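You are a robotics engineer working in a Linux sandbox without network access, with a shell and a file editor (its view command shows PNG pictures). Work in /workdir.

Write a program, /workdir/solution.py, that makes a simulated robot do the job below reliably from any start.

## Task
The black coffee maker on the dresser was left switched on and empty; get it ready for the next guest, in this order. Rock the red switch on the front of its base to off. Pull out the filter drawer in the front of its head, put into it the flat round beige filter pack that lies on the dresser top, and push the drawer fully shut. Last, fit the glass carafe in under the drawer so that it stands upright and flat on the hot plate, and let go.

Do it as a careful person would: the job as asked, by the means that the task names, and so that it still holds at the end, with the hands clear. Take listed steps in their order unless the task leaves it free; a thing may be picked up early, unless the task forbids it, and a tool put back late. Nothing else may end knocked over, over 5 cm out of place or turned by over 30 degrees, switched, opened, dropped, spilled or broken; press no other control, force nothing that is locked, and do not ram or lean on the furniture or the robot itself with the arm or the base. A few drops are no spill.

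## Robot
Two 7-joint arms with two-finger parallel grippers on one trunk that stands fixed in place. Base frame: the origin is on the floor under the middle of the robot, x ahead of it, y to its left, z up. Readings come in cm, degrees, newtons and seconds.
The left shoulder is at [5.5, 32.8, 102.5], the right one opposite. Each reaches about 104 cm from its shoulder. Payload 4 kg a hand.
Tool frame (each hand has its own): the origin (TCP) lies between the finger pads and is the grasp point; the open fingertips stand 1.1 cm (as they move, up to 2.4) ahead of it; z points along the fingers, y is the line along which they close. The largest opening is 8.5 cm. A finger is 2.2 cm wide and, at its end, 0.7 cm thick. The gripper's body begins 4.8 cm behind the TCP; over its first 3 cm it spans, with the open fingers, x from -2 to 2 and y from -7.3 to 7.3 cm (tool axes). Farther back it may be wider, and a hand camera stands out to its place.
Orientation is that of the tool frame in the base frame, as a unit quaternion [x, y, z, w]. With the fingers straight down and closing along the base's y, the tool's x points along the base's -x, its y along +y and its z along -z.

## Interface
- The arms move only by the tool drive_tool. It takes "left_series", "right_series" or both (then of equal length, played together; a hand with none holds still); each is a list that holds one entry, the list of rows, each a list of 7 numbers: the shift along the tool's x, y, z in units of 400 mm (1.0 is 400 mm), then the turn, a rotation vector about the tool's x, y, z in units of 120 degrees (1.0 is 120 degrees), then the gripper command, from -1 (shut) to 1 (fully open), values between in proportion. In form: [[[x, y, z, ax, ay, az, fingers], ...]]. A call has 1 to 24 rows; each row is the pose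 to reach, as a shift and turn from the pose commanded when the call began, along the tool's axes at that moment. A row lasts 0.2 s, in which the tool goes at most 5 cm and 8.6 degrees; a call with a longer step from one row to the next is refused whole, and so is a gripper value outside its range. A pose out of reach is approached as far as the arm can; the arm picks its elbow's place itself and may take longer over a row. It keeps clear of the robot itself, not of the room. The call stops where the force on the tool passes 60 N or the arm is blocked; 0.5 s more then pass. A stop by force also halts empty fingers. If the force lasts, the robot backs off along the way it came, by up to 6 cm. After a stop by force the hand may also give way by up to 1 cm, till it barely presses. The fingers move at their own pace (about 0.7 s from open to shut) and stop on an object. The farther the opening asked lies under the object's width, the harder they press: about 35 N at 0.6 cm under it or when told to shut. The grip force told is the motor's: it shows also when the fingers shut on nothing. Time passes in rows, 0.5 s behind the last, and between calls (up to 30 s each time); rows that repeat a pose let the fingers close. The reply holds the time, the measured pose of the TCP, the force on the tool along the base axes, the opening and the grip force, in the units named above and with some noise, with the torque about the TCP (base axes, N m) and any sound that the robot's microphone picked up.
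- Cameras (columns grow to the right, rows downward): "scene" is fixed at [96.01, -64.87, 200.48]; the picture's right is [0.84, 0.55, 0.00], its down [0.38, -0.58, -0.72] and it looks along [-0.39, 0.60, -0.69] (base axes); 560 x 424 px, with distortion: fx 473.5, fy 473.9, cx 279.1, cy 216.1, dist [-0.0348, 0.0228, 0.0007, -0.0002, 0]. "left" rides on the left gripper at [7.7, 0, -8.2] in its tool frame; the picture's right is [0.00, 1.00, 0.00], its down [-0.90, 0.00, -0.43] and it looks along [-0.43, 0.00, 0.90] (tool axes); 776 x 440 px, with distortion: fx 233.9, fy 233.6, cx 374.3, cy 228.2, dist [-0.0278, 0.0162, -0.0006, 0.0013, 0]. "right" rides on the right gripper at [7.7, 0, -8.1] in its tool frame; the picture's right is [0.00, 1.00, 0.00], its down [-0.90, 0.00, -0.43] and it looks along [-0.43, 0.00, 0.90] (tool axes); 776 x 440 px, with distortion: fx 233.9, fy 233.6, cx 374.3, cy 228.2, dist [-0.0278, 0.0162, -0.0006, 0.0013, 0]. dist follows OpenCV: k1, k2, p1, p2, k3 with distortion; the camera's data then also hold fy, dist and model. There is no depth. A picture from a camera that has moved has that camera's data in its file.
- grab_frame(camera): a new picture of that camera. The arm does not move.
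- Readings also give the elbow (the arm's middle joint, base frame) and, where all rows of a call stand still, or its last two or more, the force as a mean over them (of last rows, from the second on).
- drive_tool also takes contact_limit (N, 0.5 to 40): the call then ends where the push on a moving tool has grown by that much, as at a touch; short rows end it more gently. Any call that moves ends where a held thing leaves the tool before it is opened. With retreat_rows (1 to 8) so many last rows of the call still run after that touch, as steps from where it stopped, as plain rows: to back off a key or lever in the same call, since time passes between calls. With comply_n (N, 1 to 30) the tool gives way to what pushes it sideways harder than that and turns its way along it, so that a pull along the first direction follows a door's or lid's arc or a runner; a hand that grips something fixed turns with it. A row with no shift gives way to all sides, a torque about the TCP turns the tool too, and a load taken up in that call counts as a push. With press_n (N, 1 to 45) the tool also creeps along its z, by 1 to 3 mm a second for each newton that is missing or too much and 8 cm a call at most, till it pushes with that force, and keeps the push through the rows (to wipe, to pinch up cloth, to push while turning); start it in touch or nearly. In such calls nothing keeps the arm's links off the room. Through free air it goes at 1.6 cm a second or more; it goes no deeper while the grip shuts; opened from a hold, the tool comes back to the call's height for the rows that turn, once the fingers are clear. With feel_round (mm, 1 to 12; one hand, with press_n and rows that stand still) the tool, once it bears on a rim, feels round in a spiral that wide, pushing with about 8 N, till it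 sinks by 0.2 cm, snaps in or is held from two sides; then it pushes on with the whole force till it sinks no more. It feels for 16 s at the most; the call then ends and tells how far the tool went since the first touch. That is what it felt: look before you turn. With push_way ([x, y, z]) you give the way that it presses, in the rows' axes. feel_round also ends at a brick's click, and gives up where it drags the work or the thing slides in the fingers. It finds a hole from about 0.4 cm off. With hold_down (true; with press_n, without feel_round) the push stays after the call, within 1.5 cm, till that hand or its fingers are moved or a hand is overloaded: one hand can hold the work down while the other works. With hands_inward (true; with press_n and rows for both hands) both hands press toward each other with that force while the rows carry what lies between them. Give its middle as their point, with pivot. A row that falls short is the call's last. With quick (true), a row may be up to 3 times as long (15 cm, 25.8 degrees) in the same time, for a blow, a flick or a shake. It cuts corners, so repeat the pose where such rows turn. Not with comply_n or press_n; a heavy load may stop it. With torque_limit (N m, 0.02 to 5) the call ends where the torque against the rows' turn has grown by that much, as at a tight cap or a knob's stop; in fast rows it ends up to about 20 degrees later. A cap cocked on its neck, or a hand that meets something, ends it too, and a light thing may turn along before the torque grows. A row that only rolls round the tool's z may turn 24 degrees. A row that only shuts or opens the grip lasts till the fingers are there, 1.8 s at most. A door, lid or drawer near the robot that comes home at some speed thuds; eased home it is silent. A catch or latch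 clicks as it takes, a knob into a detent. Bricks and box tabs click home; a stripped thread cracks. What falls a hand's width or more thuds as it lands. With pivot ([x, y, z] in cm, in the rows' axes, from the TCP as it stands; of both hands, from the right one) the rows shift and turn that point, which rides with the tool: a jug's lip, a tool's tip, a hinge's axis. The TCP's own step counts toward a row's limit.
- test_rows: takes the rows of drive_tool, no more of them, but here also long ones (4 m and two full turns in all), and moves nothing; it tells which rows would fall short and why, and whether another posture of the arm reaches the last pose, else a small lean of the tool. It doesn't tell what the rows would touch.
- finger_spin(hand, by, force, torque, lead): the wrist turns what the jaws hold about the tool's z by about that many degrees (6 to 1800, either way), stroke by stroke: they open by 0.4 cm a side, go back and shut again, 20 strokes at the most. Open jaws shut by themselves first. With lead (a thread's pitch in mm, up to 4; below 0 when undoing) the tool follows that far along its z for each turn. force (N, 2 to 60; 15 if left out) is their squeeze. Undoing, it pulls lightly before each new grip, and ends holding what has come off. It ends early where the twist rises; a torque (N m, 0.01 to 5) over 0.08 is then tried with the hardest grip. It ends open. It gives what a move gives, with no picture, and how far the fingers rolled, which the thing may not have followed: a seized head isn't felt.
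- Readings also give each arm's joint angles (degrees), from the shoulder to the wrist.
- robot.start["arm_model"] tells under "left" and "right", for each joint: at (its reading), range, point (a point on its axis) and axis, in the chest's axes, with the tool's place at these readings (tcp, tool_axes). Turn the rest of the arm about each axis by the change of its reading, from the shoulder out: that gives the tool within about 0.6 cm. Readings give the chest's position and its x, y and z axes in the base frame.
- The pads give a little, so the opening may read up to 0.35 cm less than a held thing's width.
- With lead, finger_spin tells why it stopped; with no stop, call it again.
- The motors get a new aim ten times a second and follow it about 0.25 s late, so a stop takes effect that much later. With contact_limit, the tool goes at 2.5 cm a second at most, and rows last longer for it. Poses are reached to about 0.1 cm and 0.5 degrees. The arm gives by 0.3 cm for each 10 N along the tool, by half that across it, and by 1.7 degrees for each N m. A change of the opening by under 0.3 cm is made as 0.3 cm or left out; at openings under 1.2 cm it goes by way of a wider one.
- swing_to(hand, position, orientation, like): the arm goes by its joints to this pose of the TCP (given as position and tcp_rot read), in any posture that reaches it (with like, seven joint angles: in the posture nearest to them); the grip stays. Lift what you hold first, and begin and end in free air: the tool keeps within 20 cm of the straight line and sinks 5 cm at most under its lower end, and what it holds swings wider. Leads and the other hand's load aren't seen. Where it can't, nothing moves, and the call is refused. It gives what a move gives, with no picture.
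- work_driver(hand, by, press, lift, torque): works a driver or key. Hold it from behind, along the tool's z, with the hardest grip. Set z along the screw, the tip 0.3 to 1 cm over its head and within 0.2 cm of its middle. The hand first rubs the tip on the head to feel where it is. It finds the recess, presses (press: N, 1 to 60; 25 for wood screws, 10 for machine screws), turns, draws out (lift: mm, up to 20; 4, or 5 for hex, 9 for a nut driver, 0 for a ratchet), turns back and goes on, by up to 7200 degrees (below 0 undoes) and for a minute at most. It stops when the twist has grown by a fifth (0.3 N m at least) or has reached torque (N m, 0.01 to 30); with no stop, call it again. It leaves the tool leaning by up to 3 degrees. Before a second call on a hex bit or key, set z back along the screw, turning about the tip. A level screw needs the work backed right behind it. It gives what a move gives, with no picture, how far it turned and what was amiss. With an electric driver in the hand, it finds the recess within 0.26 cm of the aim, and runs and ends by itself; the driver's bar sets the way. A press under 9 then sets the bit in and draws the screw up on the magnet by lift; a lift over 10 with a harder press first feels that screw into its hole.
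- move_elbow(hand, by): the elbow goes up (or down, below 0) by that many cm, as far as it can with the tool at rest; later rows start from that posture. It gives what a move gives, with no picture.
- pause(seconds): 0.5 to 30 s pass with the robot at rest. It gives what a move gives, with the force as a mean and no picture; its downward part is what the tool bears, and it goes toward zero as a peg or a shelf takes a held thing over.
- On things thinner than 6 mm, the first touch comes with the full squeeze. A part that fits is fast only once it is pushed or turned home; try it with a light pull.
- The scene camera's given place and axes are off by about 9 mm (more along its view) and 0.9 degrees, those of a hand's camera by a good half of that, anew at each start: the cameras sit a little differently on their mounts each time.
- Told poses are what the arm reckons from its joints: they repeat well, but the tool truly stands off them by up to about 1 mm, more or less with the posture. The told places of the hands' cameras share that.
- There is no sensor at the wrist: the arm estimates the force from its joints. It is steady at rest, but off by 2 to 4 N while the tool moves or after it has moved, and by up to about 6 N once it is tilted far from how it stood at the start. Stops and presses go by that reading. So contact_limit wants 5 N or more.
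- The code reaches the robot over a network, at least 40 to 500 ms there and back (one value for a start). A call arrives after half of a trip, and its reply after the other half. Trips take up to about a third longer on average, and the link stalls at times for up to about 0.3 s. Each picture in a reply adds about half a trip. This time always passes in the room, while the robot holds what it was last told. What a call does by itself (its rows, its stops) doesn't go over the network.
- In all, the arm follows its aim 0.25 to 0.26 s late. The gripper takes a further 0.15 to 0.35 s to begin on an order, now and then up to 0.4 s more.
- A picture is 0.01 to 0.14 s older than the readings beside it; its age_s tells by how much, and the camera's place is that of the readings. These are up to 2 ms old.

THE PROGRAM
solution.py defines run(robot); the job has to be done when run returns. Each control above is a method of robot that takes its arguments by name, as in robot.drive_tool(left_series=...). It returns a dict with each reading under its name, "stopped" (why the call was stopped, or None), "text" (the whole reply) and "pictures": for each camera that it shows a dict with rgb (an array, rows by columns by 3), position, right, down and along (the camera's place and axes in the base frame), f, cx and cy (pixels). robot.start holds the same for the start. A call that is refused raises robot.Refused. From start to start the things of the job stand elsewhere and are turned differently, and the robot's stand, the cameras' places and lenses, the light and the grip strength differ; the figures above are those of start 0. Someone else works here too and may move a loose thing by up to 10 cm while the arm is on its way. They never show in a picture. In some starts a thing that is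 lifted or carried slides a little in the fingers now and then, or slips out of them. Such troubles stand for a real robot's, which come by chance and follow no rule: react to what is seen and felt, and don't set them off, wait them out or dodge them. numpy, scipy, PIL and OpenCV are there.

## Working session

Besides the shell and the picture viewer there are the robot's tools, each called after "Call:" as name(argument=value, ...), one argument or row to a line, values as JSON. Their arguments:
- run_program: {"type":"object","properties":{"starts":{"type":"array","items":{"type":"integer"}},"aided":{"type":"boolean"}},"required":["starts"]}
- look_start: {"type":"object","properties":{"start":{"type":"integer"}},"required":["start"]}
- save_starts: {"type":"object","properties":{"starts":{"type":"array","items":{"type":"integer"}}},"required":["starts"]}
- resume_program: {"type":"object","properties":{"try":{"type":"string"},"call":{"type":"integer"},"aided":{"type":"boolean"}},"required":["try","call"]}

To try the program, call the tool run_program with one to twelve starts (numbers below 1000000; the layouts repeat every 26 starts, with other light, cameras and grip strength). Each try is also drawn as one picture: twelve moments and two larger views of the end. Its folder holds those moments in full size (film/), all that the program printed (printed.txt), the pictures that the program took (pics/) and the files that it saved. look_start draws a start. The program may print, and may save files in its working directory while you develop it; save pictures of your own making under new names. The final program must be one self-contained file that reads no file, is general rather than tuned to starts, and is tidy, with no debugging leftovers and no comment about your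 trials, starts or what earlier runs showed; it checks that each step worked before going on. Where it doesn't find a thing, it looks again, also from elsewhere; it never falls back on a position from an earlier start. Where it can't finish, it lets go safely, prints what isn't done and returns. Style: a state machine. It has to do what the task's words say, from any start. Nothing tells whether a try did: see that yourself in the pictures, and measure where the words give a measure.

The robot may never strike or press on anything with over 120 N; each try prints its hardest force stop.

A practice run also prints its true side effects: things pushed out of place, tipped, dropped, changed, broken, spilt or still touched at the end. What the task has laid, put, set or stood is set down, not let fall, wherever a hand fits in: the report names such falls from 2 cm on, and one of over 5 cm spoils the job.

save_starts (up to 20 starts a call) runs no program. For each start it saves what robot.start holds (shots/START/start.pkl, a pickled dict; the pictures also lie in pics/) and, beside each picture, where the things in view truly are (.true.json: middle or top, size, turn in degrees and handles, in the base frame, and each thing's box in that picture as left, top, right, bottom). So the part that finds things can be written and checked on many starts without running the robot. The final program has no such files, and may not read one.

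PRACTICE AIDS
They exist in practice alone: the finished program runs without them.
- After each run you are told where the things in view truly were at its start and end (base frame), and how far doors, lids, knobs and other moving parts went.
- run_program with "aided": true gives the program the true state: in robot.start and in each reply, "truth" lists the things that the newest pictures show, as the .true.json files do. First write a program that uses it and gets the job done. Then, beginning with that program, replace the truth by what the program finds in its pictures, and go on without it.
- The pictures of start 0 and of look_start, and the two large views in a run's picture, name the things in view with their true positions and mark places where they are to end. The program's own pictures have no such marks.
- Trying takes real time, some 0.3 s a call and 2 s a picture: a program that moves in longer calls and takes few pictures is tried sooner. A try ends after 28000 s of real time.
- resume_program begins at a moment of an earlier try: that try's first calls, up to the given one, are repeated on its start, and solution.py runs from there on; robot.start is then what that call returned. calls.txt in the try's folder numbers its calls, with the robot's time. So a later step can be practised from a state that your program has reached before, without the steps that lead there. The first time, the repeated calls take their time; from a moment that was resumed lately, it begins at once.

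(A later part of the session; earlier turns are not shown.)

View /workdir/pics/sheet1.png

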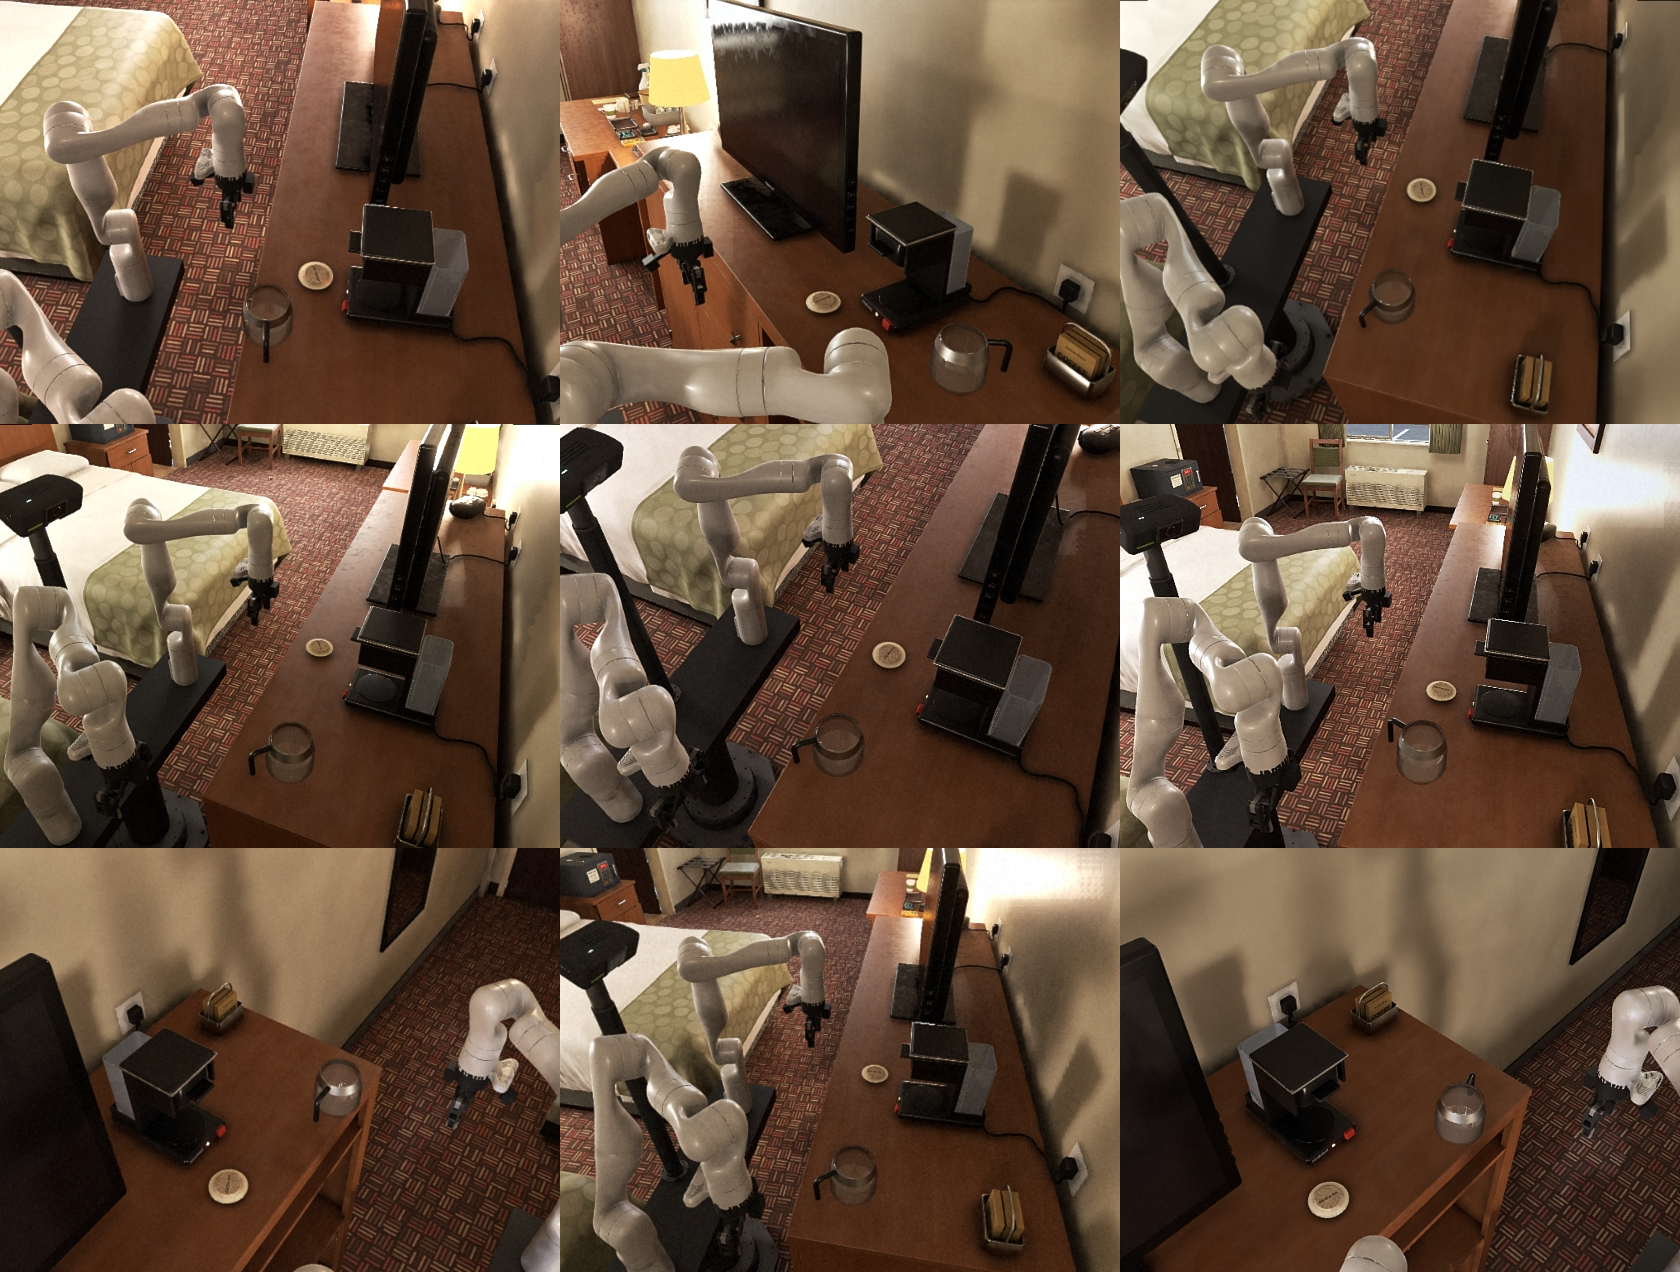

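View /workdir/pics/sheet2.png

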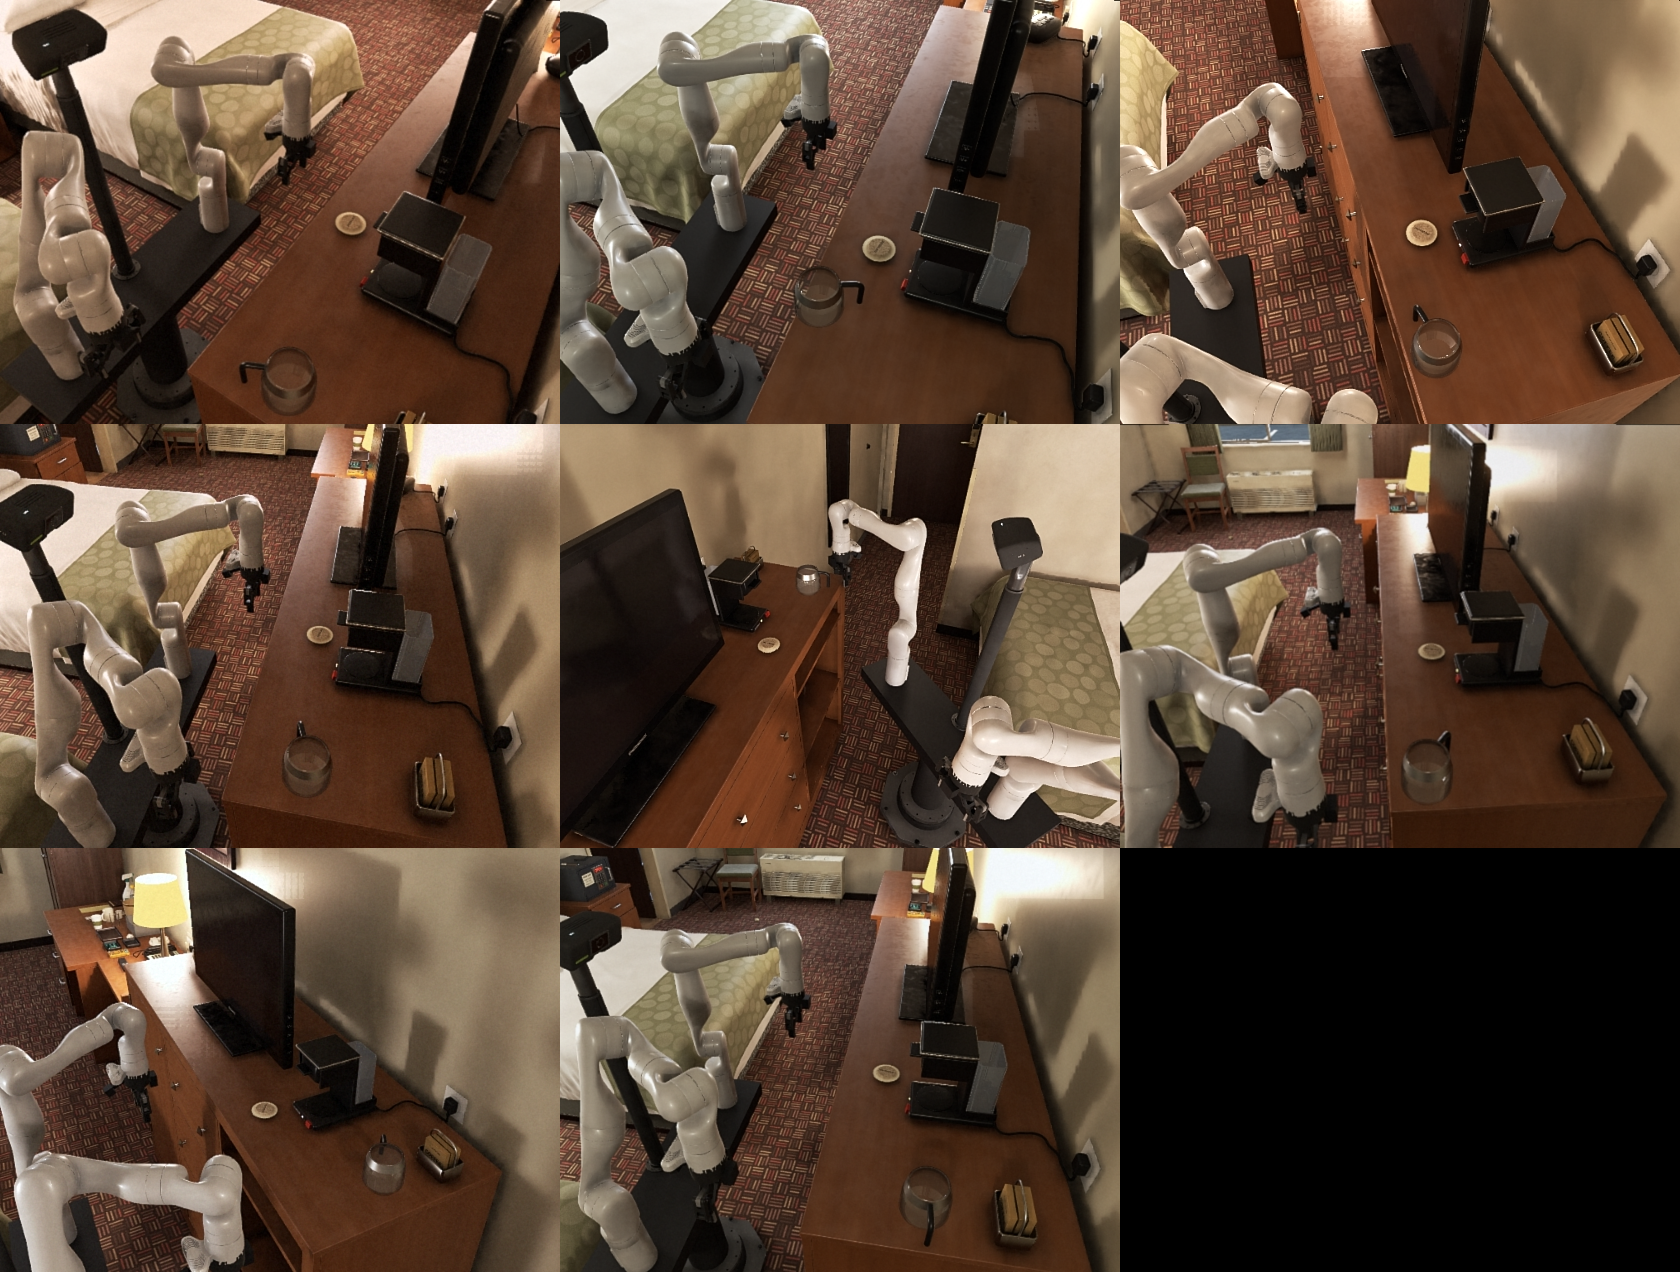

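```bash
mkdir -p /workdir/dev; cd /workdir; cat > dev/base.py <<'E'
import math, pickle
import numpy as np
from scipy.spatial.transform import Rotation as Rot

UP = np.array([0., 0., 1.])
def frame(yaw, pitch, roll=0.):
    y, p = math.radians(yaw), math.radians(pitch)
    z = np.array([math.cos(y)*math.cos(p), math.sin(y)*math.cos(p), -math.sin(p)])
    x = np.array([math.cos(y)*math.sin(p), math.sin(y)*math.sin(p), math.cos(p)])
    return np.column_stack([x, np.cross(z, x), z]) @ Rot.from_euler('z', roll, degrees=True).as_matrix()

class Bot:
    def __init__(s, robot):
        s.r = robot; s.last = robot.start; s.grip = {'left': 1., 'right': 1.}; s.n = 0; s.log = []
    def pose(s, h):
        return np.array(s.last[h+'_position'], float), Rot.from_quat(s.last[h+'_tcp_rot']).as_matrix()
    def note(s, rep, h, tag=''):
        s.last = rep
        print(tag, h, 't', rep['t'], rep[h+'_position'], 'F', rep[h+'_wrist_force'], 'gap', rep[h+'_finger_gap'], rep[h+'_gripper_force'], 'q', rep[h+'_joint angles'], 'stop', rep['stopped'], list(rep.get('pictures', {})))
        for l in rep['text'].split('\n'):
            if not l.startswith(('left_', 'right_', 't:', 'chest')): print('    |', l)
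    def move(s, h, p=None, R=None, grip=None, step=4., hold=0, tag='', **kw):
        p0, R0 = s.pose(h)
        p = p0 if p is None else np.array(p, float); R = R0 if R is None else R
        if grip is not None: s.grip[h] = grip
        rv = Rot.from_matrix(R0.T @ R).as_rotvec()
        n = max(1, int(math.ceil(max(np.linalg.norm(p-p0)/step, np.degrees(np.linalg.norm(rv))/8.))))
        poses = [(p0+(p-p0)*k/n, R0 @ Rot.from_rotvec(rv*k/n).as_matrix()) for k in range(1, n+1)]
        poses += [poses[-1]]*hold
        pb, Rb = p0, R0
        while poses:
            ch, poses = poses[:24], poses[24:]
            rows = [[*map(float, Rb.T@(a-pb)/40), *map(float, np.degrees(Rot.from_matrix(Rb.T@b).as_rotvec())/120), s.grip[h]] for a, b in ch]
            rep = s.r.drive_tool(**{h+'_series': [rows]}, **kw)
            s.note(rep, h, tag)
            pb, Rb = ch[-1]
            if rep['stopped']: break
        return rep
    def snap(s, cam, tag=''):
        rep = s.r.grab_frame(camera=cam)
        pic = rep['pictures'][cam]
        pickle.dump({'pic': pic, 'rep': {k: v for k, v in rep.items() if k != 'pictures'}}, open(f'snap_{s.n:02d}_{tag}.pkl', 'wb')); s.n += 1
        return pic
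E
cat > dev/e1.py <<'E'
def run(robot):
    b = Bot(robot)
    print(robot.start.get('truth'))
    h='right'
    b.move(h,[37,-33,140])
    b.move(h,[40,-25,145],frame(90,90))
    b.move(h,[50,-15,150],frame(0,50))
    b.snap(h,'over')
    b.move(h,[55,0,140],frame(0,20))
    b.snap(h,'front')
    b.move(h,[66,1.5,133],frame(0,0))
    b.snap(h,'drawer')
    b.move(h,[66,1.5,138],frame(0,30))
    b.snap(h,'drawer_top')
    b.move(h,[66,-2.5,124],frame(0,10))
    b.snap(h,'switch')
    b.move(h,[72,-12,134],frame(60,10))
    b.snap(h,'side')
    b.move(h,[70,-9,122],frame(45,15))
    b.snap(h,'sideswitch')
    b.move(h,[58,-18,128],frame(10,15))
    b.move(h,[60,-25,123],frame(-10,10))
    b.snap(h,'carafe')
    b.snap('scene')
E
cat dev/base.py dev/e1.py > solution.py
```

```text
(no output)
```

Call:
run_program(
  starts=[0],
  aided=true,
)

```text
start 0: the program ran to its end; ended at 15 s after 20 calls; force stops 0; side effects: none; picture: runs/004_start0/film.png
truly, at the start (base frame, cm): coffee maker switch middle [76.2, -2.5, 116.3], turned to 12.0 degrees (shut -12.0, open 12.0); coffee maker filter drawer middle [82.1, 1.5, 131.1], slid to 0.0 (shut 0.0, open 10.0); regular coffee filter pack middle [69.1, 7.7, 115.7], turned -153.0 degrees; coffee carafe middle [79.6, -25.9, 119.9], turned 51.0 degrees; coffee maker hot plate top [82.8, 1.5, 117.5], turned -90.0 degrees; top dresser drawer middle [72.3, 46.3, 90.7], slid to 0.0 (shut 0.0, open 35.2)
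truly, at the end (base frame, cm): coffee maker switch middle [76.2, -2.5, 116.3], turned to 12.0 degrees (shut -12.0, open 12.0); coffee maker filter drawer middle [82.1, 1.5, 131.1], slid to 0.0 (shut 0.0, open 10.0); regular coffee filter pack middle [69.1, 7.7, 115.7], turned -153.0 degrees; coffee carafe middle [79.6, -25.9, 119.9], turned 51.0 degrees; coffee maker hot plate top [82.8, 1.5, 117.5], turned -90.0 degrees; top dresser drawer middle [72.3, 46.3, 90.7], slid to 0.0 (shut 0.0, open 35.2)
truly, parts that move: coffee maker switch turns from -12 (shut) to 12 (open) degrees: 12 at the start, 12 to 12 on the way, 12 at the end; coffee maker filter drawer slides from 0 (shut) to 100 (open) mm: 0 at the start, 0 to 0 on the way, 0 at the end; top dresser drawer slides from 0 (shut) to 352 (open) mm: 0 at the start, 0 to 0 on the way, 0 at the end
-1.4, -0.7] gap 8.51 0.0 q [-144.6, -6.4, -131.8, 56.8, -6.4, 117.5, -175.5] stop None []
    | right hand out of reach, approached as far as the arm can: row 1 (row 1: joint 6, 7 at its end (1 is at the shoulder); short by 1.7 cm and 7.0 degrees)
    | right joints allow a turn about the tool's z of: [0.0, -350.0]
 right t 8.1 [37.4, -32.47, 128.44] F [-0.4, -0.9, -1.1] gap 8.51 0.2 q [-144.6, -6.5, -131.7, 56.6, -6.6, 117.6, -175.9] stop None []
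    | right hand out of reach, approached as far as the arm can: row 1 (row 1: joint 6, 7 at its end (1 is at the shoulder); short by 2.0 cm and 7.0 degrees)
    | right joints allow a turn about the tool's z of: [0.0, -350.0]
 right t 9.3 [37.7, -32.19, 128.32] F [-1.6, -0.7, 0.2] gap 8.51 0.1 q [-138.2, -7.5, -122.1, 56.9, -9.5, 117.2, -175.3] stop None []
    | right hand out of reach, approached as far as the arm can: row 1 (row 1: joint 6, 7 at its end (1 is at the shoulder); short by 1.5 cm and 7.0 degrees)
    | right joints allow a turn about the tool's z of: [0.0, -350.0]
 right t 10.5 [37.78, -32.02, 128.43] F [-1.9, -2.3, -0.4] gap 8.51 0.1 q [-138.7, -7.7, -121.9, 56.6, -10.5, 117.4, -175.7] stop None []
    | right hand out of reach, approached as far as the arm can: row 1 (row 1: joint 6, 7 at its end (1 is at the shoulder); short by 2.1 cm and 7.0 degrees)
    | right joints allow a turn about the tool's z of: [0.0, -350.0]
 right t 11.7 [37.86, -31.99, 128.33] F [-1.2, -2.4, -1.3] gap 8.51 0.0 q [-138.5, -7.7, -121.8, 56.8, -10.5, 117.2, -176.2] stop None []
    | right hand out of reach, approached as far as the arm can: row 1 (row 1: joint 6, 7 at its end (1 is at the shoulder); short by 2.1 cm and 7.0 degrees)
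    | right joints allow a turn about the tool's z of: [0.0, -350.0]
 right t 12.9 [37.97, -31.88, 128.34] F [-1.2, -2.0, 0.9] gap 8.51 0.0 q [-136.0, -8.5, -117.2, 56.7, -12.3, 117.5, -175.4] stop None []
    | right hand out of reach, approached as far as the arm can: row 1 (row 1: joint 6, 7 at its end (1 is at the shoulder); short by 1.1 cm and 7.0 degrees)
    | right joints allow a turn about the tool's z of: [0.0, -350.0]
 right t 13.9 [38.82, -31.58, 128.14] F [-1.6, -1.0, -0.8] gap 8.51 0.1 q [-136.3, -9.9, -110.9, 57.4, -19.5, 117.4, -175.5] stop None []
    | right hand out of reach, approached as far as the arm can: row 2 (row 2: joint 6, 7 at its end (1 is at the shoulder); short by 1.1 cm and 10.0 degrees)
    | right joints allow a turn about the tool's z of: [0.0, -360.0]
```

```bash
cd /workdir; ls runs/004_start0 runs/004_start0/pics; head -12 runs/004_start0/printed.txt; cat runs/004_start0/calls.txt | head -5
cat > dev/kin.py <<'E'
import numpy as np, math
from scipy.spatial.transform import Rotation as Rot
class Kin:
    def __init__(s, m, chest=(0,0,102.48)):
        s.at=np.radians(m['at']); s.lo,s.hi=np.radians(np.array(m['range']).T)
        s.pt=np.array(m['point'])+chest; s.ax=np.array(m['axis']); s.ax/=np.linalg.norm(s.ax,axis=1)[:,None]
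        s.tcp=np.array(m['tcp'])+chest; s.R0=Rot.from_matrix(np.array(m['tool_axes']).T).as_matrix()
        s.K=[np.array([[0,-a[2],a[1]],[a[2],0,-a[0]],[-a[1],a[0],0]]) for a in s.ax]; s.K2=[k@k for k in s.K]
    def fk(s,q):
        R=np.eye(3);t=np.zeros(3);P=np.empty((7,3));A=np.empty((7,3))
        for i in range(7):
            P[i]=R@s.pt[i]+t;A[i]=R@s.ax[i];d=q[i]-s.at[i]
            R=R@(np.eye(3)+math.sin(d)*s.K[i]+(1-math.cos(d))*s.K2[i]); t=P[i]-R@s.pt[i]
        return R@s.tcp+t,R@s.R0,P,A
    def ik(s,p,R,q,margin=4,it=60,centre=0.):
        q=np.array(q,float);m=math.radians(margin)
        for _ in range(it):
            pp,RR,P,A=s.fk(q)
            e=np.r_[(p-pp)/30,Rot.from_matrix(R@RR.T).as_rotvec()]
            if np.abs(e).max()<1e-3 and not centre: return q,True
            J=np.vstack([np.cross(A,pp-P).T/30,A.T])
            free=np.ones(7)
            for _ in range(2):
                Jf=J*free
                dq=Jf.T@np.linalg.solve(Jf@Jf.T+2e-3*np.eye(6),e)
                blk=((q<=s.lo+m+1e-6)&(dq<0))|((q>=s.hi-m-1e-6)&(dq>0))
                if not blk.any():break
                free[blk]=0
            dq*=min(1,.4/max(np.abs(dq).max(),1e-9))
            q=np.clip(q+dq,s.lo+m,s.hi-m)
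        return q,np.abs(e).max()<3e-3
    def all(s,p,R,n=60,seed=0):
        rng=np.random.default_rng(seed);out=[]
        for k in range(n):
            q,ok=s.ik(np.array(p,float),R,rng.uniform(s.lo,s.hi))
            if ok: out.append(q)
        return out
E
cat > dev/t1.py <<'E'
import sys,pickle; sys.path.insert(0,'dev')
from kin import *; from base import frame
np.set_printoptions(precision=0,suppress=True,linewidth=150)
s=pickle.load(open('shots/0/start.pkl','rb'))
K={h:Kin(s['arm_model'][h]) for h in('left','right')}
for h,p,R in [('right',[76,1.5,132],frame(0,0)),('right',[76,-2.5,116],frame(0,30)),('left',[76,1.5,132],frame(0,0)),('right',[50,-15,145],frame(0,30))]:
    print(h,p)
    sol=K[h].all(p,R,80)
    sol=[q for q in sol if q[1]<0 or True]
    for q in sorted(sol,key=lambda q:-K[h].fk(q)[2][3][2])[::5]: print(np.degrees(q),K[h].fk(q)[2][3],K[h].fk(q)[2][5])
E
python3 dev/t1.py
```

```text
runs/004_start0:
calls.txt
film
film.png
pics
printed.txt
snap_00_over.pkl
snap_01_front.pkl
snap_02_drawer.pkl
snap_03_drawer_top.pkl
snap_04_switch.pkl
snap_05_side.pkl
snap_06_sideswitch.pkl
snap_07_carafe.pkl
snap_08_.pkl
solution.py

runs/004_start0/pics:
000_left.json
000_left.png
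000_right.json
000_right.png
000_scene.json
000_scene.png
004_right.json
004_right.png
007_right.json
007_right.png
009_right.json
009_right.png
011_right.json
011_right.png
013_right.json
013_right.png
015_right.json
015_right.png
018_right.json
018_right.png
021_right.json
021_right.png
022_scene.json
022_scene.png
[{'name': 'coffee maker switch', 'centre': [76.2, -2.5, 116.3], 'handles': [[75.7, -2.5, 116.4]], 'moves': 'turns', 'axis': [0.0, 1.0, 0.0], 'pivot': [76.4, -2.5, 116.2], 'now': 12.0, 'shut_open': [-12.0, 12.0]}, {'name': 'coffee maker filter drawer', 'centre': [82.1, 1.5, 131.1], 'handles': [[76.0, 1.5, 132.2]], 'moves': 'slides', 'axis': [-1.0, 0.0, 0.0], 'now': 0.0, 'shut_open': [0.0, 10.0]}, {'name': 'regular coffee filter pack', 'centre': [69.1, 7.7, 115.7], 'size': [7.5, 7.1, 1.4], 'yaw': -153.0, 'tilt': 0, 'foot_top_z': [115.0, 116.4]}, {'name': 'coffee carafe', 'centre': [79.6, -25.9, 119.9], 'size': [14.3, 10.1, 9.8], 'yaw': 51.0, 'tilt': 0, 'foot_top_z': [115.0, 124.8]}, {'name': 'coffee maker hot plate', 'top': [82.8, 1.5, 117.5], 'size': [10.0, 10.0], 'yaw': -90.0}, {'name': 'top dresser drawer', 'centre': [72.3, 46.3, 90.7], 'handles': [[54.9, 60.5, 95.6], [54.9, 32.0, 95.6]], 'moves': 'slides', 'axis': [-1.0, 0.0, 0.0], 'now': 0.0, 'shut_open': [0.0, 35.2]}]
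 right t 2.5 [37.14, -33.21, 127.71] F [-0.2, -0.3, -0.7] gap 8.51 0.0 q [-141.1, -7.6, -125.4, 57.7, -7.0, 117.7, -167.7] stop None []
    | right hand out of reach, approached as far as the arm can: row 4 (row 4: joint 6 at its end (1 is at the shoulder); short by 0.7 cm and 0.0 degrees)
    | right joints allow a turn about the tool's z of: [0.0, -340.0]
 right t 3.7 [37.12, -32.87, 128.4] F [0.1, -1.2, 0.7] gap 8.51 0.1 q [-151.0, -5.8, -140.3, 56.8, -4.0, 117.8, -175.0] stop None []
    | right hand out of reach, approached as far as the arm can: row 1 (row 1: joint 6, 7 at its end (1 is at the shoulder); short by 0.8 cm and 4.0 degrees)
    | right joints allow a turn about the tool's z of: [0.0, -350.0]
 right t 4.6 [37.19, -32.83, 128.4] F [-1.3, -0.3, -0.5] gap 8.51 0.0 q [-150.8, -5.5, -140.1, 57.1, -4.3, 117.3, -175.6] stop None []
    | right hand out of reach, approached as far as the arm can: row 1 (row 1: joint 6, 7 at its end (1 is at the shoulder); short by 1.3 cm and 7.0 degrees)
    | right joints allow a turn about the tool's z of: [0.0, -350.0]
 right t 5.8 [37.22, -32.7, 128.4] F [-2.0, -1.4, -1.4] gap 8.51 0.1 q [-150.5, -5.6, -140.1, 57.0, -4.3, 117.3, -176.3] stop None []
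    | right hand out of reach, approached as far as the arm can: row 1 (row 1: joint 6, 7 at its end (1 is at the shoulder); short by 1.6 cm and 7.0 degrees)
1 2.5 s drive_tool
2 3.7 s drive_tool
3 4.6 s drive_tool
4 4.8 s grab_frame
5 5.8 s drive_tool
right [76, 1.5, 132]
[  51.   31.   17.   72.   98.   36. -110.] [ 20. -16. 139.] [ 45.   2. 132.]
[ 61.  33.  36.  73. -90. -28.  69.] [ 18. -13. 138.] [ 45.   1. 132.]
[-167.  -37.  130.   73.  123.   61.  -99.] [ 30. -26. 136.] [ 45.   1. 132.]
[ 14.  41. -56.  71. -54. -66.  84.] [ 33. -27. 135.] [ 45.   1. 132.]
[  78.   48.   80.   73. -170.   -7.  123.] [ 14.  -2. 130.] [ 45.   2. 132.]
[  9.  51. -79.  70. -41. -77.  94.] [ 38. -29. 129.] [ 45.   2. 132.]
[ 78.  53.  90.  73. 137. -10. 169.] [ 14.   0. 127.] [ 45.   2. 132.]
[  78.   60.  102.   73.  107.  -18. -171.] [ 15.   3. 123.] [ 45.   2. 132.]
[-114.  -78.  -48.   71.   76.  -44. -171.] [ 22.   5. 111.] [ 45.   2. 132.]
[-163.  -82.   45.   73.    6.  -91.  136.] [ 45. -20. 109.] [ 45.   2. 132.]
[  30.   88. -156.   71. -153.   87.  -29.] [ 43. -13. 104.] [ 45.   1. 132.]
right [76, -2.5, 116]
[ 36.  32.   2.  71.  55.  36. -68.] [ 24. -20. 138.] [ 49.  -3. 131.]
[  44.   32.   16.   71. -137.  -32.  118.] [ 23. -18. 138.] [ 49.  -2. 131.]
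[-166.  -35.  145.   72. -101.  -48.  103.] [ 29. -26. 137.] [ 49.  -2. 131.]
[ 63.  38.  53.  72.  -5.  27. -29.] [ 19. -10. 135.] [ 49.  -3. 131.]
[  7.  43. -59.  69.  95.  63. -78.] [ 34. -30. 133.] [ 49.  -3. 131.]
[-116.  -45. -111.   69.  -35.   31.   -7.] [ 18.  -5. 132.] [ 49.  -3. 131.]
[-113.  -58.  -86.   69.  111.  -45. -171.] [ 19.   1. 124.] [ 49.  -2. 131.]
[-122.  -80.  -44.   69.   71.  -77. -171.] [ 28.   2. 109.] [ 49.  -2. 131.]
[-167.  -84.   41.   72.  -15. -107.  136.] [ 47. -23. 108.] [ 49.  -2. 131.]
[  32.   90. -170.   71.   22. -107.  160.] [ 43. -12. 102.] [ 49.  -2. 131.]
left [76, 1.5, 132]
[  51.   28.   20.   77.  102.   33. -115.] [ 19.  18. 139.] [ 45.   2. 132.]
[-166.  -32.  141.   77.  -61.  -53.   75.] [ 27.  26. 138.] [ 45.   2. 132.]
[  12.   36.  -49.   75.  122.   60. -101.] [ 30.  29. 137.] [ 45.   2. 132.]
[-108.  -43. -107.   75. -125.   -5.   84.] [ 14.   5. 133.] [ 45.   1. 132.]
[-107.  -46. -101.   75.   -7.    3.  -38.] [ 14.   3. 131.] [ 45.   2. 132.]
[-106.  -48.  -99.   75.  -38.    4.   -9.] [ 14.   2. 130.] [ 45.   2. 132.]
[-106.  -55.  -87.   75.  101.  -12. -158.] [ 14.  -1. 126.] [ 45.   1. 132.]
[-117.  -80.  -43.   75.   67.  -50. -167.] [ 24.  -4. 109.] [ 45.   1. 132.]
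[-122.  -84.  -33.   75.   61.  -57. -171.] [ 28.  -3. 106.] [ 45.   1. 132.]
[-129.  -88.  -20.   76. -127.   66.    3.] [ 32.  -0. 103.] [ 45.   2. 132.]
right [50, -15, 145]
[ -91.    3. -137.   62. -139.  -74.  141.] [  4. -34. 145.] [ 23. -15. 160.]
[ 26.  -3. -18.  62.  38.  74. -39.] [  4. -34. 145.] [ 23. -15. 160.]
[  77.   -4.   27.   63. -135.  -76.  138.] [  6. -36. 144.] [ 23. -15. 160.]
[-163.    4.  160.   63. -147.  -71.  146.] [  2. -32. 144.] [ 23. -15. 160.]
[128. -12.  59.  64.  63.  86. -49.] [ 12. -39. 144.] [ 23. -15. 160.]
[ 145.  -20.   59.   64. -102.  -97.  127.] [ 18. -40. 142.] [ 23. -15. 160.]
[-62. -19. -62.  61. -11.  67. -10.] [ -2. -21. 142.] [ 23. -15. 160.]
[ -23.   21. -115.   61.   83.   99.  -54.] [ 19. -40. 142.] [ 23. -15. 160.]
[ 162.  -29.   51.   64.  -81. -112.  126.] [ 25. -38. 139.] [ 23. -15. 160.]
[  86.   41.  151.   63.  110.  -94. -161.] [ 10.  -5. 134.] [ 23. -15. 160.]
[-107.  -45.  -24.   62.   95. -103. -160.] [ 14.  -4. 132.] [ 23. -15. 160.]
```

```bash
cd /workdir; cat >> dev/base.py <<'E'
    def swing(s, h, p, R, tag=''):
        K = Kin(s.r.start['arm_model'][h]); q0 = np.radians(s.last[h+'_joint angles'])
        sol = K.all(np.array(p, float), R, 30)
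        if not sol: print('no ik', p); return
        def cost(q): return (q[2]*1.5)**2 + .3*q[4]**2 + .3*q[6]**2 + .3*q[0]**2 + .2*np.sum((q-q0)**2)
        for q in sorted(sol, key=cost)[:4]:
            try:
                rep = s.r.swing_to(hand=h, position=[float(v) for v in p], orientation=Rot.from_matrix(R).as_quat().tolist(), like=np.degrees(q).tolist())
                print('like', np.degrees(q).round()); s.note(rep, h, tag); return rep
            except s.r.Refused as e: print('refused', np.degrees(q).round(), e)
E
cat > dev/e1.py <<'E'
def run(robot):
    b = Bot(robot)
    h='right'
    b.move(h,[33,-33,125])
    b.swing(h,[50,-15,145],frame(10,25))
    b.snap(h,'over')
    b.move(h,[60,0,140],frame(10,15))
    b.snap(h,'front')
    b.move(h,[70,1.5,131],frame(0,0))
    b.snap(h,'drawer')
    b.move(h,[72,1.5,138],frame(0,20))
    b.snap(h,'drawer_top')
    b.move(h,[66,-2.5,125],frame(0,10))
    b.move(h,[72,-2.5,121],frame(0,10))
    b.snap(h,'switch')
    b.move(h,[66,-2.5,130],frame(0,10))
    b.move(h,[74,-10,131],frame(60,0))
    b.snap(h,'side')
    b.move(h,[72,-8,121],frame(45,10))
    b.snap(h,'sideswitch')
    b.move(h,[58,-18,128],frame(10,15))
    b.move(h,[68,-22,121],frame(-10,10))
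    b.snap(h,'carafe')
    b.snap('scene')
E
cat dev/kin.py dev/base.py dev/e1.py > solution.py
```

```text
(no output)
```

Call:
run_program(
  starts=[0],
  aided=true,
)

```text
start 0: the program ran to its end; ended at 32 s after 21 calls; force stops 0; side effects: none; picture: runs/005_start0/film.png
truly, at the start (base frame, cm): coffee maker switch middle [76.2, -2.5, 116.3], turned to 12.0 degrees (shut -12.0, open 12.0); coffee maker filter drawer middle [82.1, 1.5, 131.1], slid to 0.0 (shut 0.0, open 10.0); regular coffee filter pack middle [69.1, 7.7, 115.7], turned -153.0 degrees; coffee carafe middle [79.6, -25.9, 119.9], turned 51.0 degrees; coffee maker hot plate top [82.8, 1.5, 117.5], turned -90.0 degrees; top dresser drawer middle [72.3, 46.3, 90.7], slid to 0.0 (shut 0.0, open 35.2)
truly, at the end (base frame, cm): coffee maker switch middle [76.2, -2.5, 116.3], turned to 12.0 degrees (shut -12.0, open 12.0); coffee maker filter drawer middle [82.1, 1.5, 131.1], slid to 0.0 (shut 0.0, open 10.0); regular coffee filter pack middle [69.1, 7.7, 115.7], turned -153.0 degrees; coffee carafe middle [79.6, -25.9, 119.9], turned 51.0 degrees; coffee maker hot plate top [82.8, 1.5, 117.5], turned -90.0 degrees; boxed coffee portion middle [96.3, -31.0, 119.4], turned -90.0 degrees; coffee maker middle [87.0, 1.5, 125.8], turned -90.0 degrees; boxed coffee portion middle [98.0, -31.0, 119.4], turned -90.0 degrees; coffee caddy middle [98.0, -31.0, 120.3], turned -90.0 degrees; boxed coffee portion middle [99.7, -31.0, 119.4], turned -90.0 degrees; coffee maker water tank middle [93.7, 1.5, 125.2], turned -90.0 degrees; coffee maker cord middle [107.3, -9.6, 115.6]; top dresser drawer middle [72.3, 46.3, 90.7], slid to 0.0 (shut 0.0, open 35.2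); television power key middle [81.4, 19.6, 126.0], slid to -0.0 (shut 0.0, open 0.2); television channel up key middle [81.4, 19.6, 129.0], slid to -0.0 (shut 0.0, open 0.2)
truly, parts that move: coffee maker switch turns from -12 (shut) to 12 (open) degrees: 12 at the start, 12 to 12 on the way, 12 at the end; coffee maker filter drawer slides from 0 (shut) to 100 (open) mm: 0 at the start, 0 to 0 on the way, 0 at the end; top dresser drawer slides from 0 (shut) to 352 (open) mm: 0 at the start, 0 to 0 on the way, 0 at the end; television volume down key slides from 0 (shut) to 2 (open) mm: -0 at the start, -0 to -0 on the way, -0 at the end; television volume up key slides from 0 (shut) to 2 (open) mm: -0 at the start, -0 to -0 on the way, -0 at the end; television channel down key slides from 0 (shut) to 2 (open) mm: -0 at the start, -0 to -0 on the way, -0 at the end; television channel up key slides from 0 (shut) to 2 (open) mm: -0 at the start, -0 to -0 on the way, -0 at the end; television power key slides from 0 (shut) to 2 (open) mm: -0 at the start, -0 to -0 on the way, -0 at the end
 right t 1.4 [32.99, -33.02, 125.0] F [1.0, -0.6, -0.1] gap 8.51 0.0 q [-102.0, -18.2, -65.0, 70.5, -18.4, 115.9, -150.2] stop None []
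    | right joints allow a turn about the tool's z of: [30.0, -350.0]
like [ 36. -10.  -2.  73.  29.  58. -29.]
 right t 8.6 [49.94, -15.02, 144.99] F [0.9, -2.1, -1.2] gap 8.51 0.0 q [33.0, -9.7, -3.8, 73.0, 28.4, 58.0, -28.6] stop None []
 right t 11.4 [60.04, -0.14, 140.08] F [-0.7, -2.6, -1.5] gap 8.51 0.0 q [37.3, 8.6, -13.6, 74.4, 63.2, 45.9, -64.1] stop None []
    | right joints allow a turn about the tool's z of: [110.0, -240.0]
 right t 13.4 [70.05, 1.63, 130.93] F [-1.2, -4.7, -1.8] gap 8.51 0.1 q [45.9, 25.0, 0.0, 82.8, 106.7, 48.1, -114.1] stop None []
    | right joints allow a turn about the tool's z of: [60.0, -290.0]
 right t 16.4 [71.87, 1.53, 138.06] F [-0.4, -3.9, -0.1] gap 8.51 0.0 q [35.9, 30.4, -17.6, 42.5, 62.8, 61.1, -54.5] stop None []
    | right joints allow a turn about the tool's z of: [120.0, -230.0]
 right t 18.6 [66.03, -2.48, 125.0] F [-0.2, -2.2, 0.8] gap 8.51 0.1 q [41.0, 18.8, -6.4, 93.6, 99.2, 47.3, -111.1] stop None []
    | right joints allow a turn about the tool's z of: [60.0, -280.0]
 right t 19.7 [72.12, -2.58, 121.0] F [1.3, -3.0, -0.4] gap 8.51 0.0 q [37.5, 26.6, -4.4, 89.8, 106.8, 43.5, -118.3] stop None []
    | right joints allow a turn about the tool's z of: [60.0, -300.0]
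 right t 21.3 [65.95, -2.37, 129.98] F [0.5, -3.5, -0.7] gap 8.51 0.1 q [40.5, 17.0, -7.6, 86.5, 90.6, 47.7, -98.9] stop None []
    | right joints allow a turn about the tool's z of: [70.0, -270.0]
 right t 24.9 [74.02, -10.1, 131.04] F [-0.8, -3.9, -2.9] gap 8.51 0.0 q [-36.7, 59.1, -90.9, 69.9, 174.1, -26.1, -115.4] stop None []
    | right joints allow a turn about the tool's z of: [90.0, -290.0]
 right t 26.5 [72.02, -7.96, 120.99] F [-1.6, -3.0, -2.1] gap 8.51 0.1 q [-37.6, 47.6, -79.0, 93.2, 155.2, 2.5, -107.8] stop None []
    | right joints allow a turn about the tool's z of: [170.0, -300.0]
 right t 29.8 [58.12, -17.97, 128.19] F [1.8, -2.8, 0.1] gap 8.51 0.0 q [-104.5, 10.0, -132.5, 110.7, 89.6, 19.3, -87.1] stop None []
    | right joints allow a turn about the tool's z of: [90.0, -260.0]
 right t 31.8 [67.96, -22.08, 120.97] F [-0.8, -2.2, 0.6] gap 8.51 0.0 q [-118.8, -18.2, -131.7, 109.2, 125.2, 25.7, -146.5] stop None []
    | right joints allow a turn about the tool's z of: [30.0, -360.0]
```

```bash
cd /workdir; cat > dev/sheet.py <<'E'
import sys,glob,pickle
from PIL import Image,ImageDraw
def sheet(files,out,cols=2,crop=None,scale=1):
    ims=[]
    for f in files:
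        im=Image.fromarray(pickle.load(open(f,'rb'))['pic']['rgb']) if f.endswith('pkl') else Image.open(f).convert('RGB')
        if crop: im=im.crop(crop)
        if scale!=1: im=im.resize((int(im.width*scale),int(im.height*scale)),Image.LANCZOS)
        ImageDraw.Draw(im).text((4,4),f[-34:],fill=(0,255,0)); ims.append(im)
    w=max(i.width for i in ims);h=max(i.height for i in ims)
    W=Image.new('RGB',(w*cols,h*((len(ims)+cols-1)//cols)))
    for j,im in enumerate(ims): W.paste(im,(w*(j%cols),h*(j//cols)))
    W.save(out)
if __name__=='__main__':
    import argparse
    a=argparse.ArgumentParser();a.add_argument('f',nargs='+');a.add_argument('-o',default='pics/v.png');a.add_argument('-c',type=int,default=2);a.add_argument('-s',type=float,default=1);a.add_argument('--crop',default=None)
    a=a.parse_args();sheet(a.f,a.o,a.c,a.crop and tuple(map(int,a.crop.split(','))),a.s)
E
python3 dev/sheet.py runs/005_start0/snap_0[0-7]*.pkl
```

```text
(no output)
```

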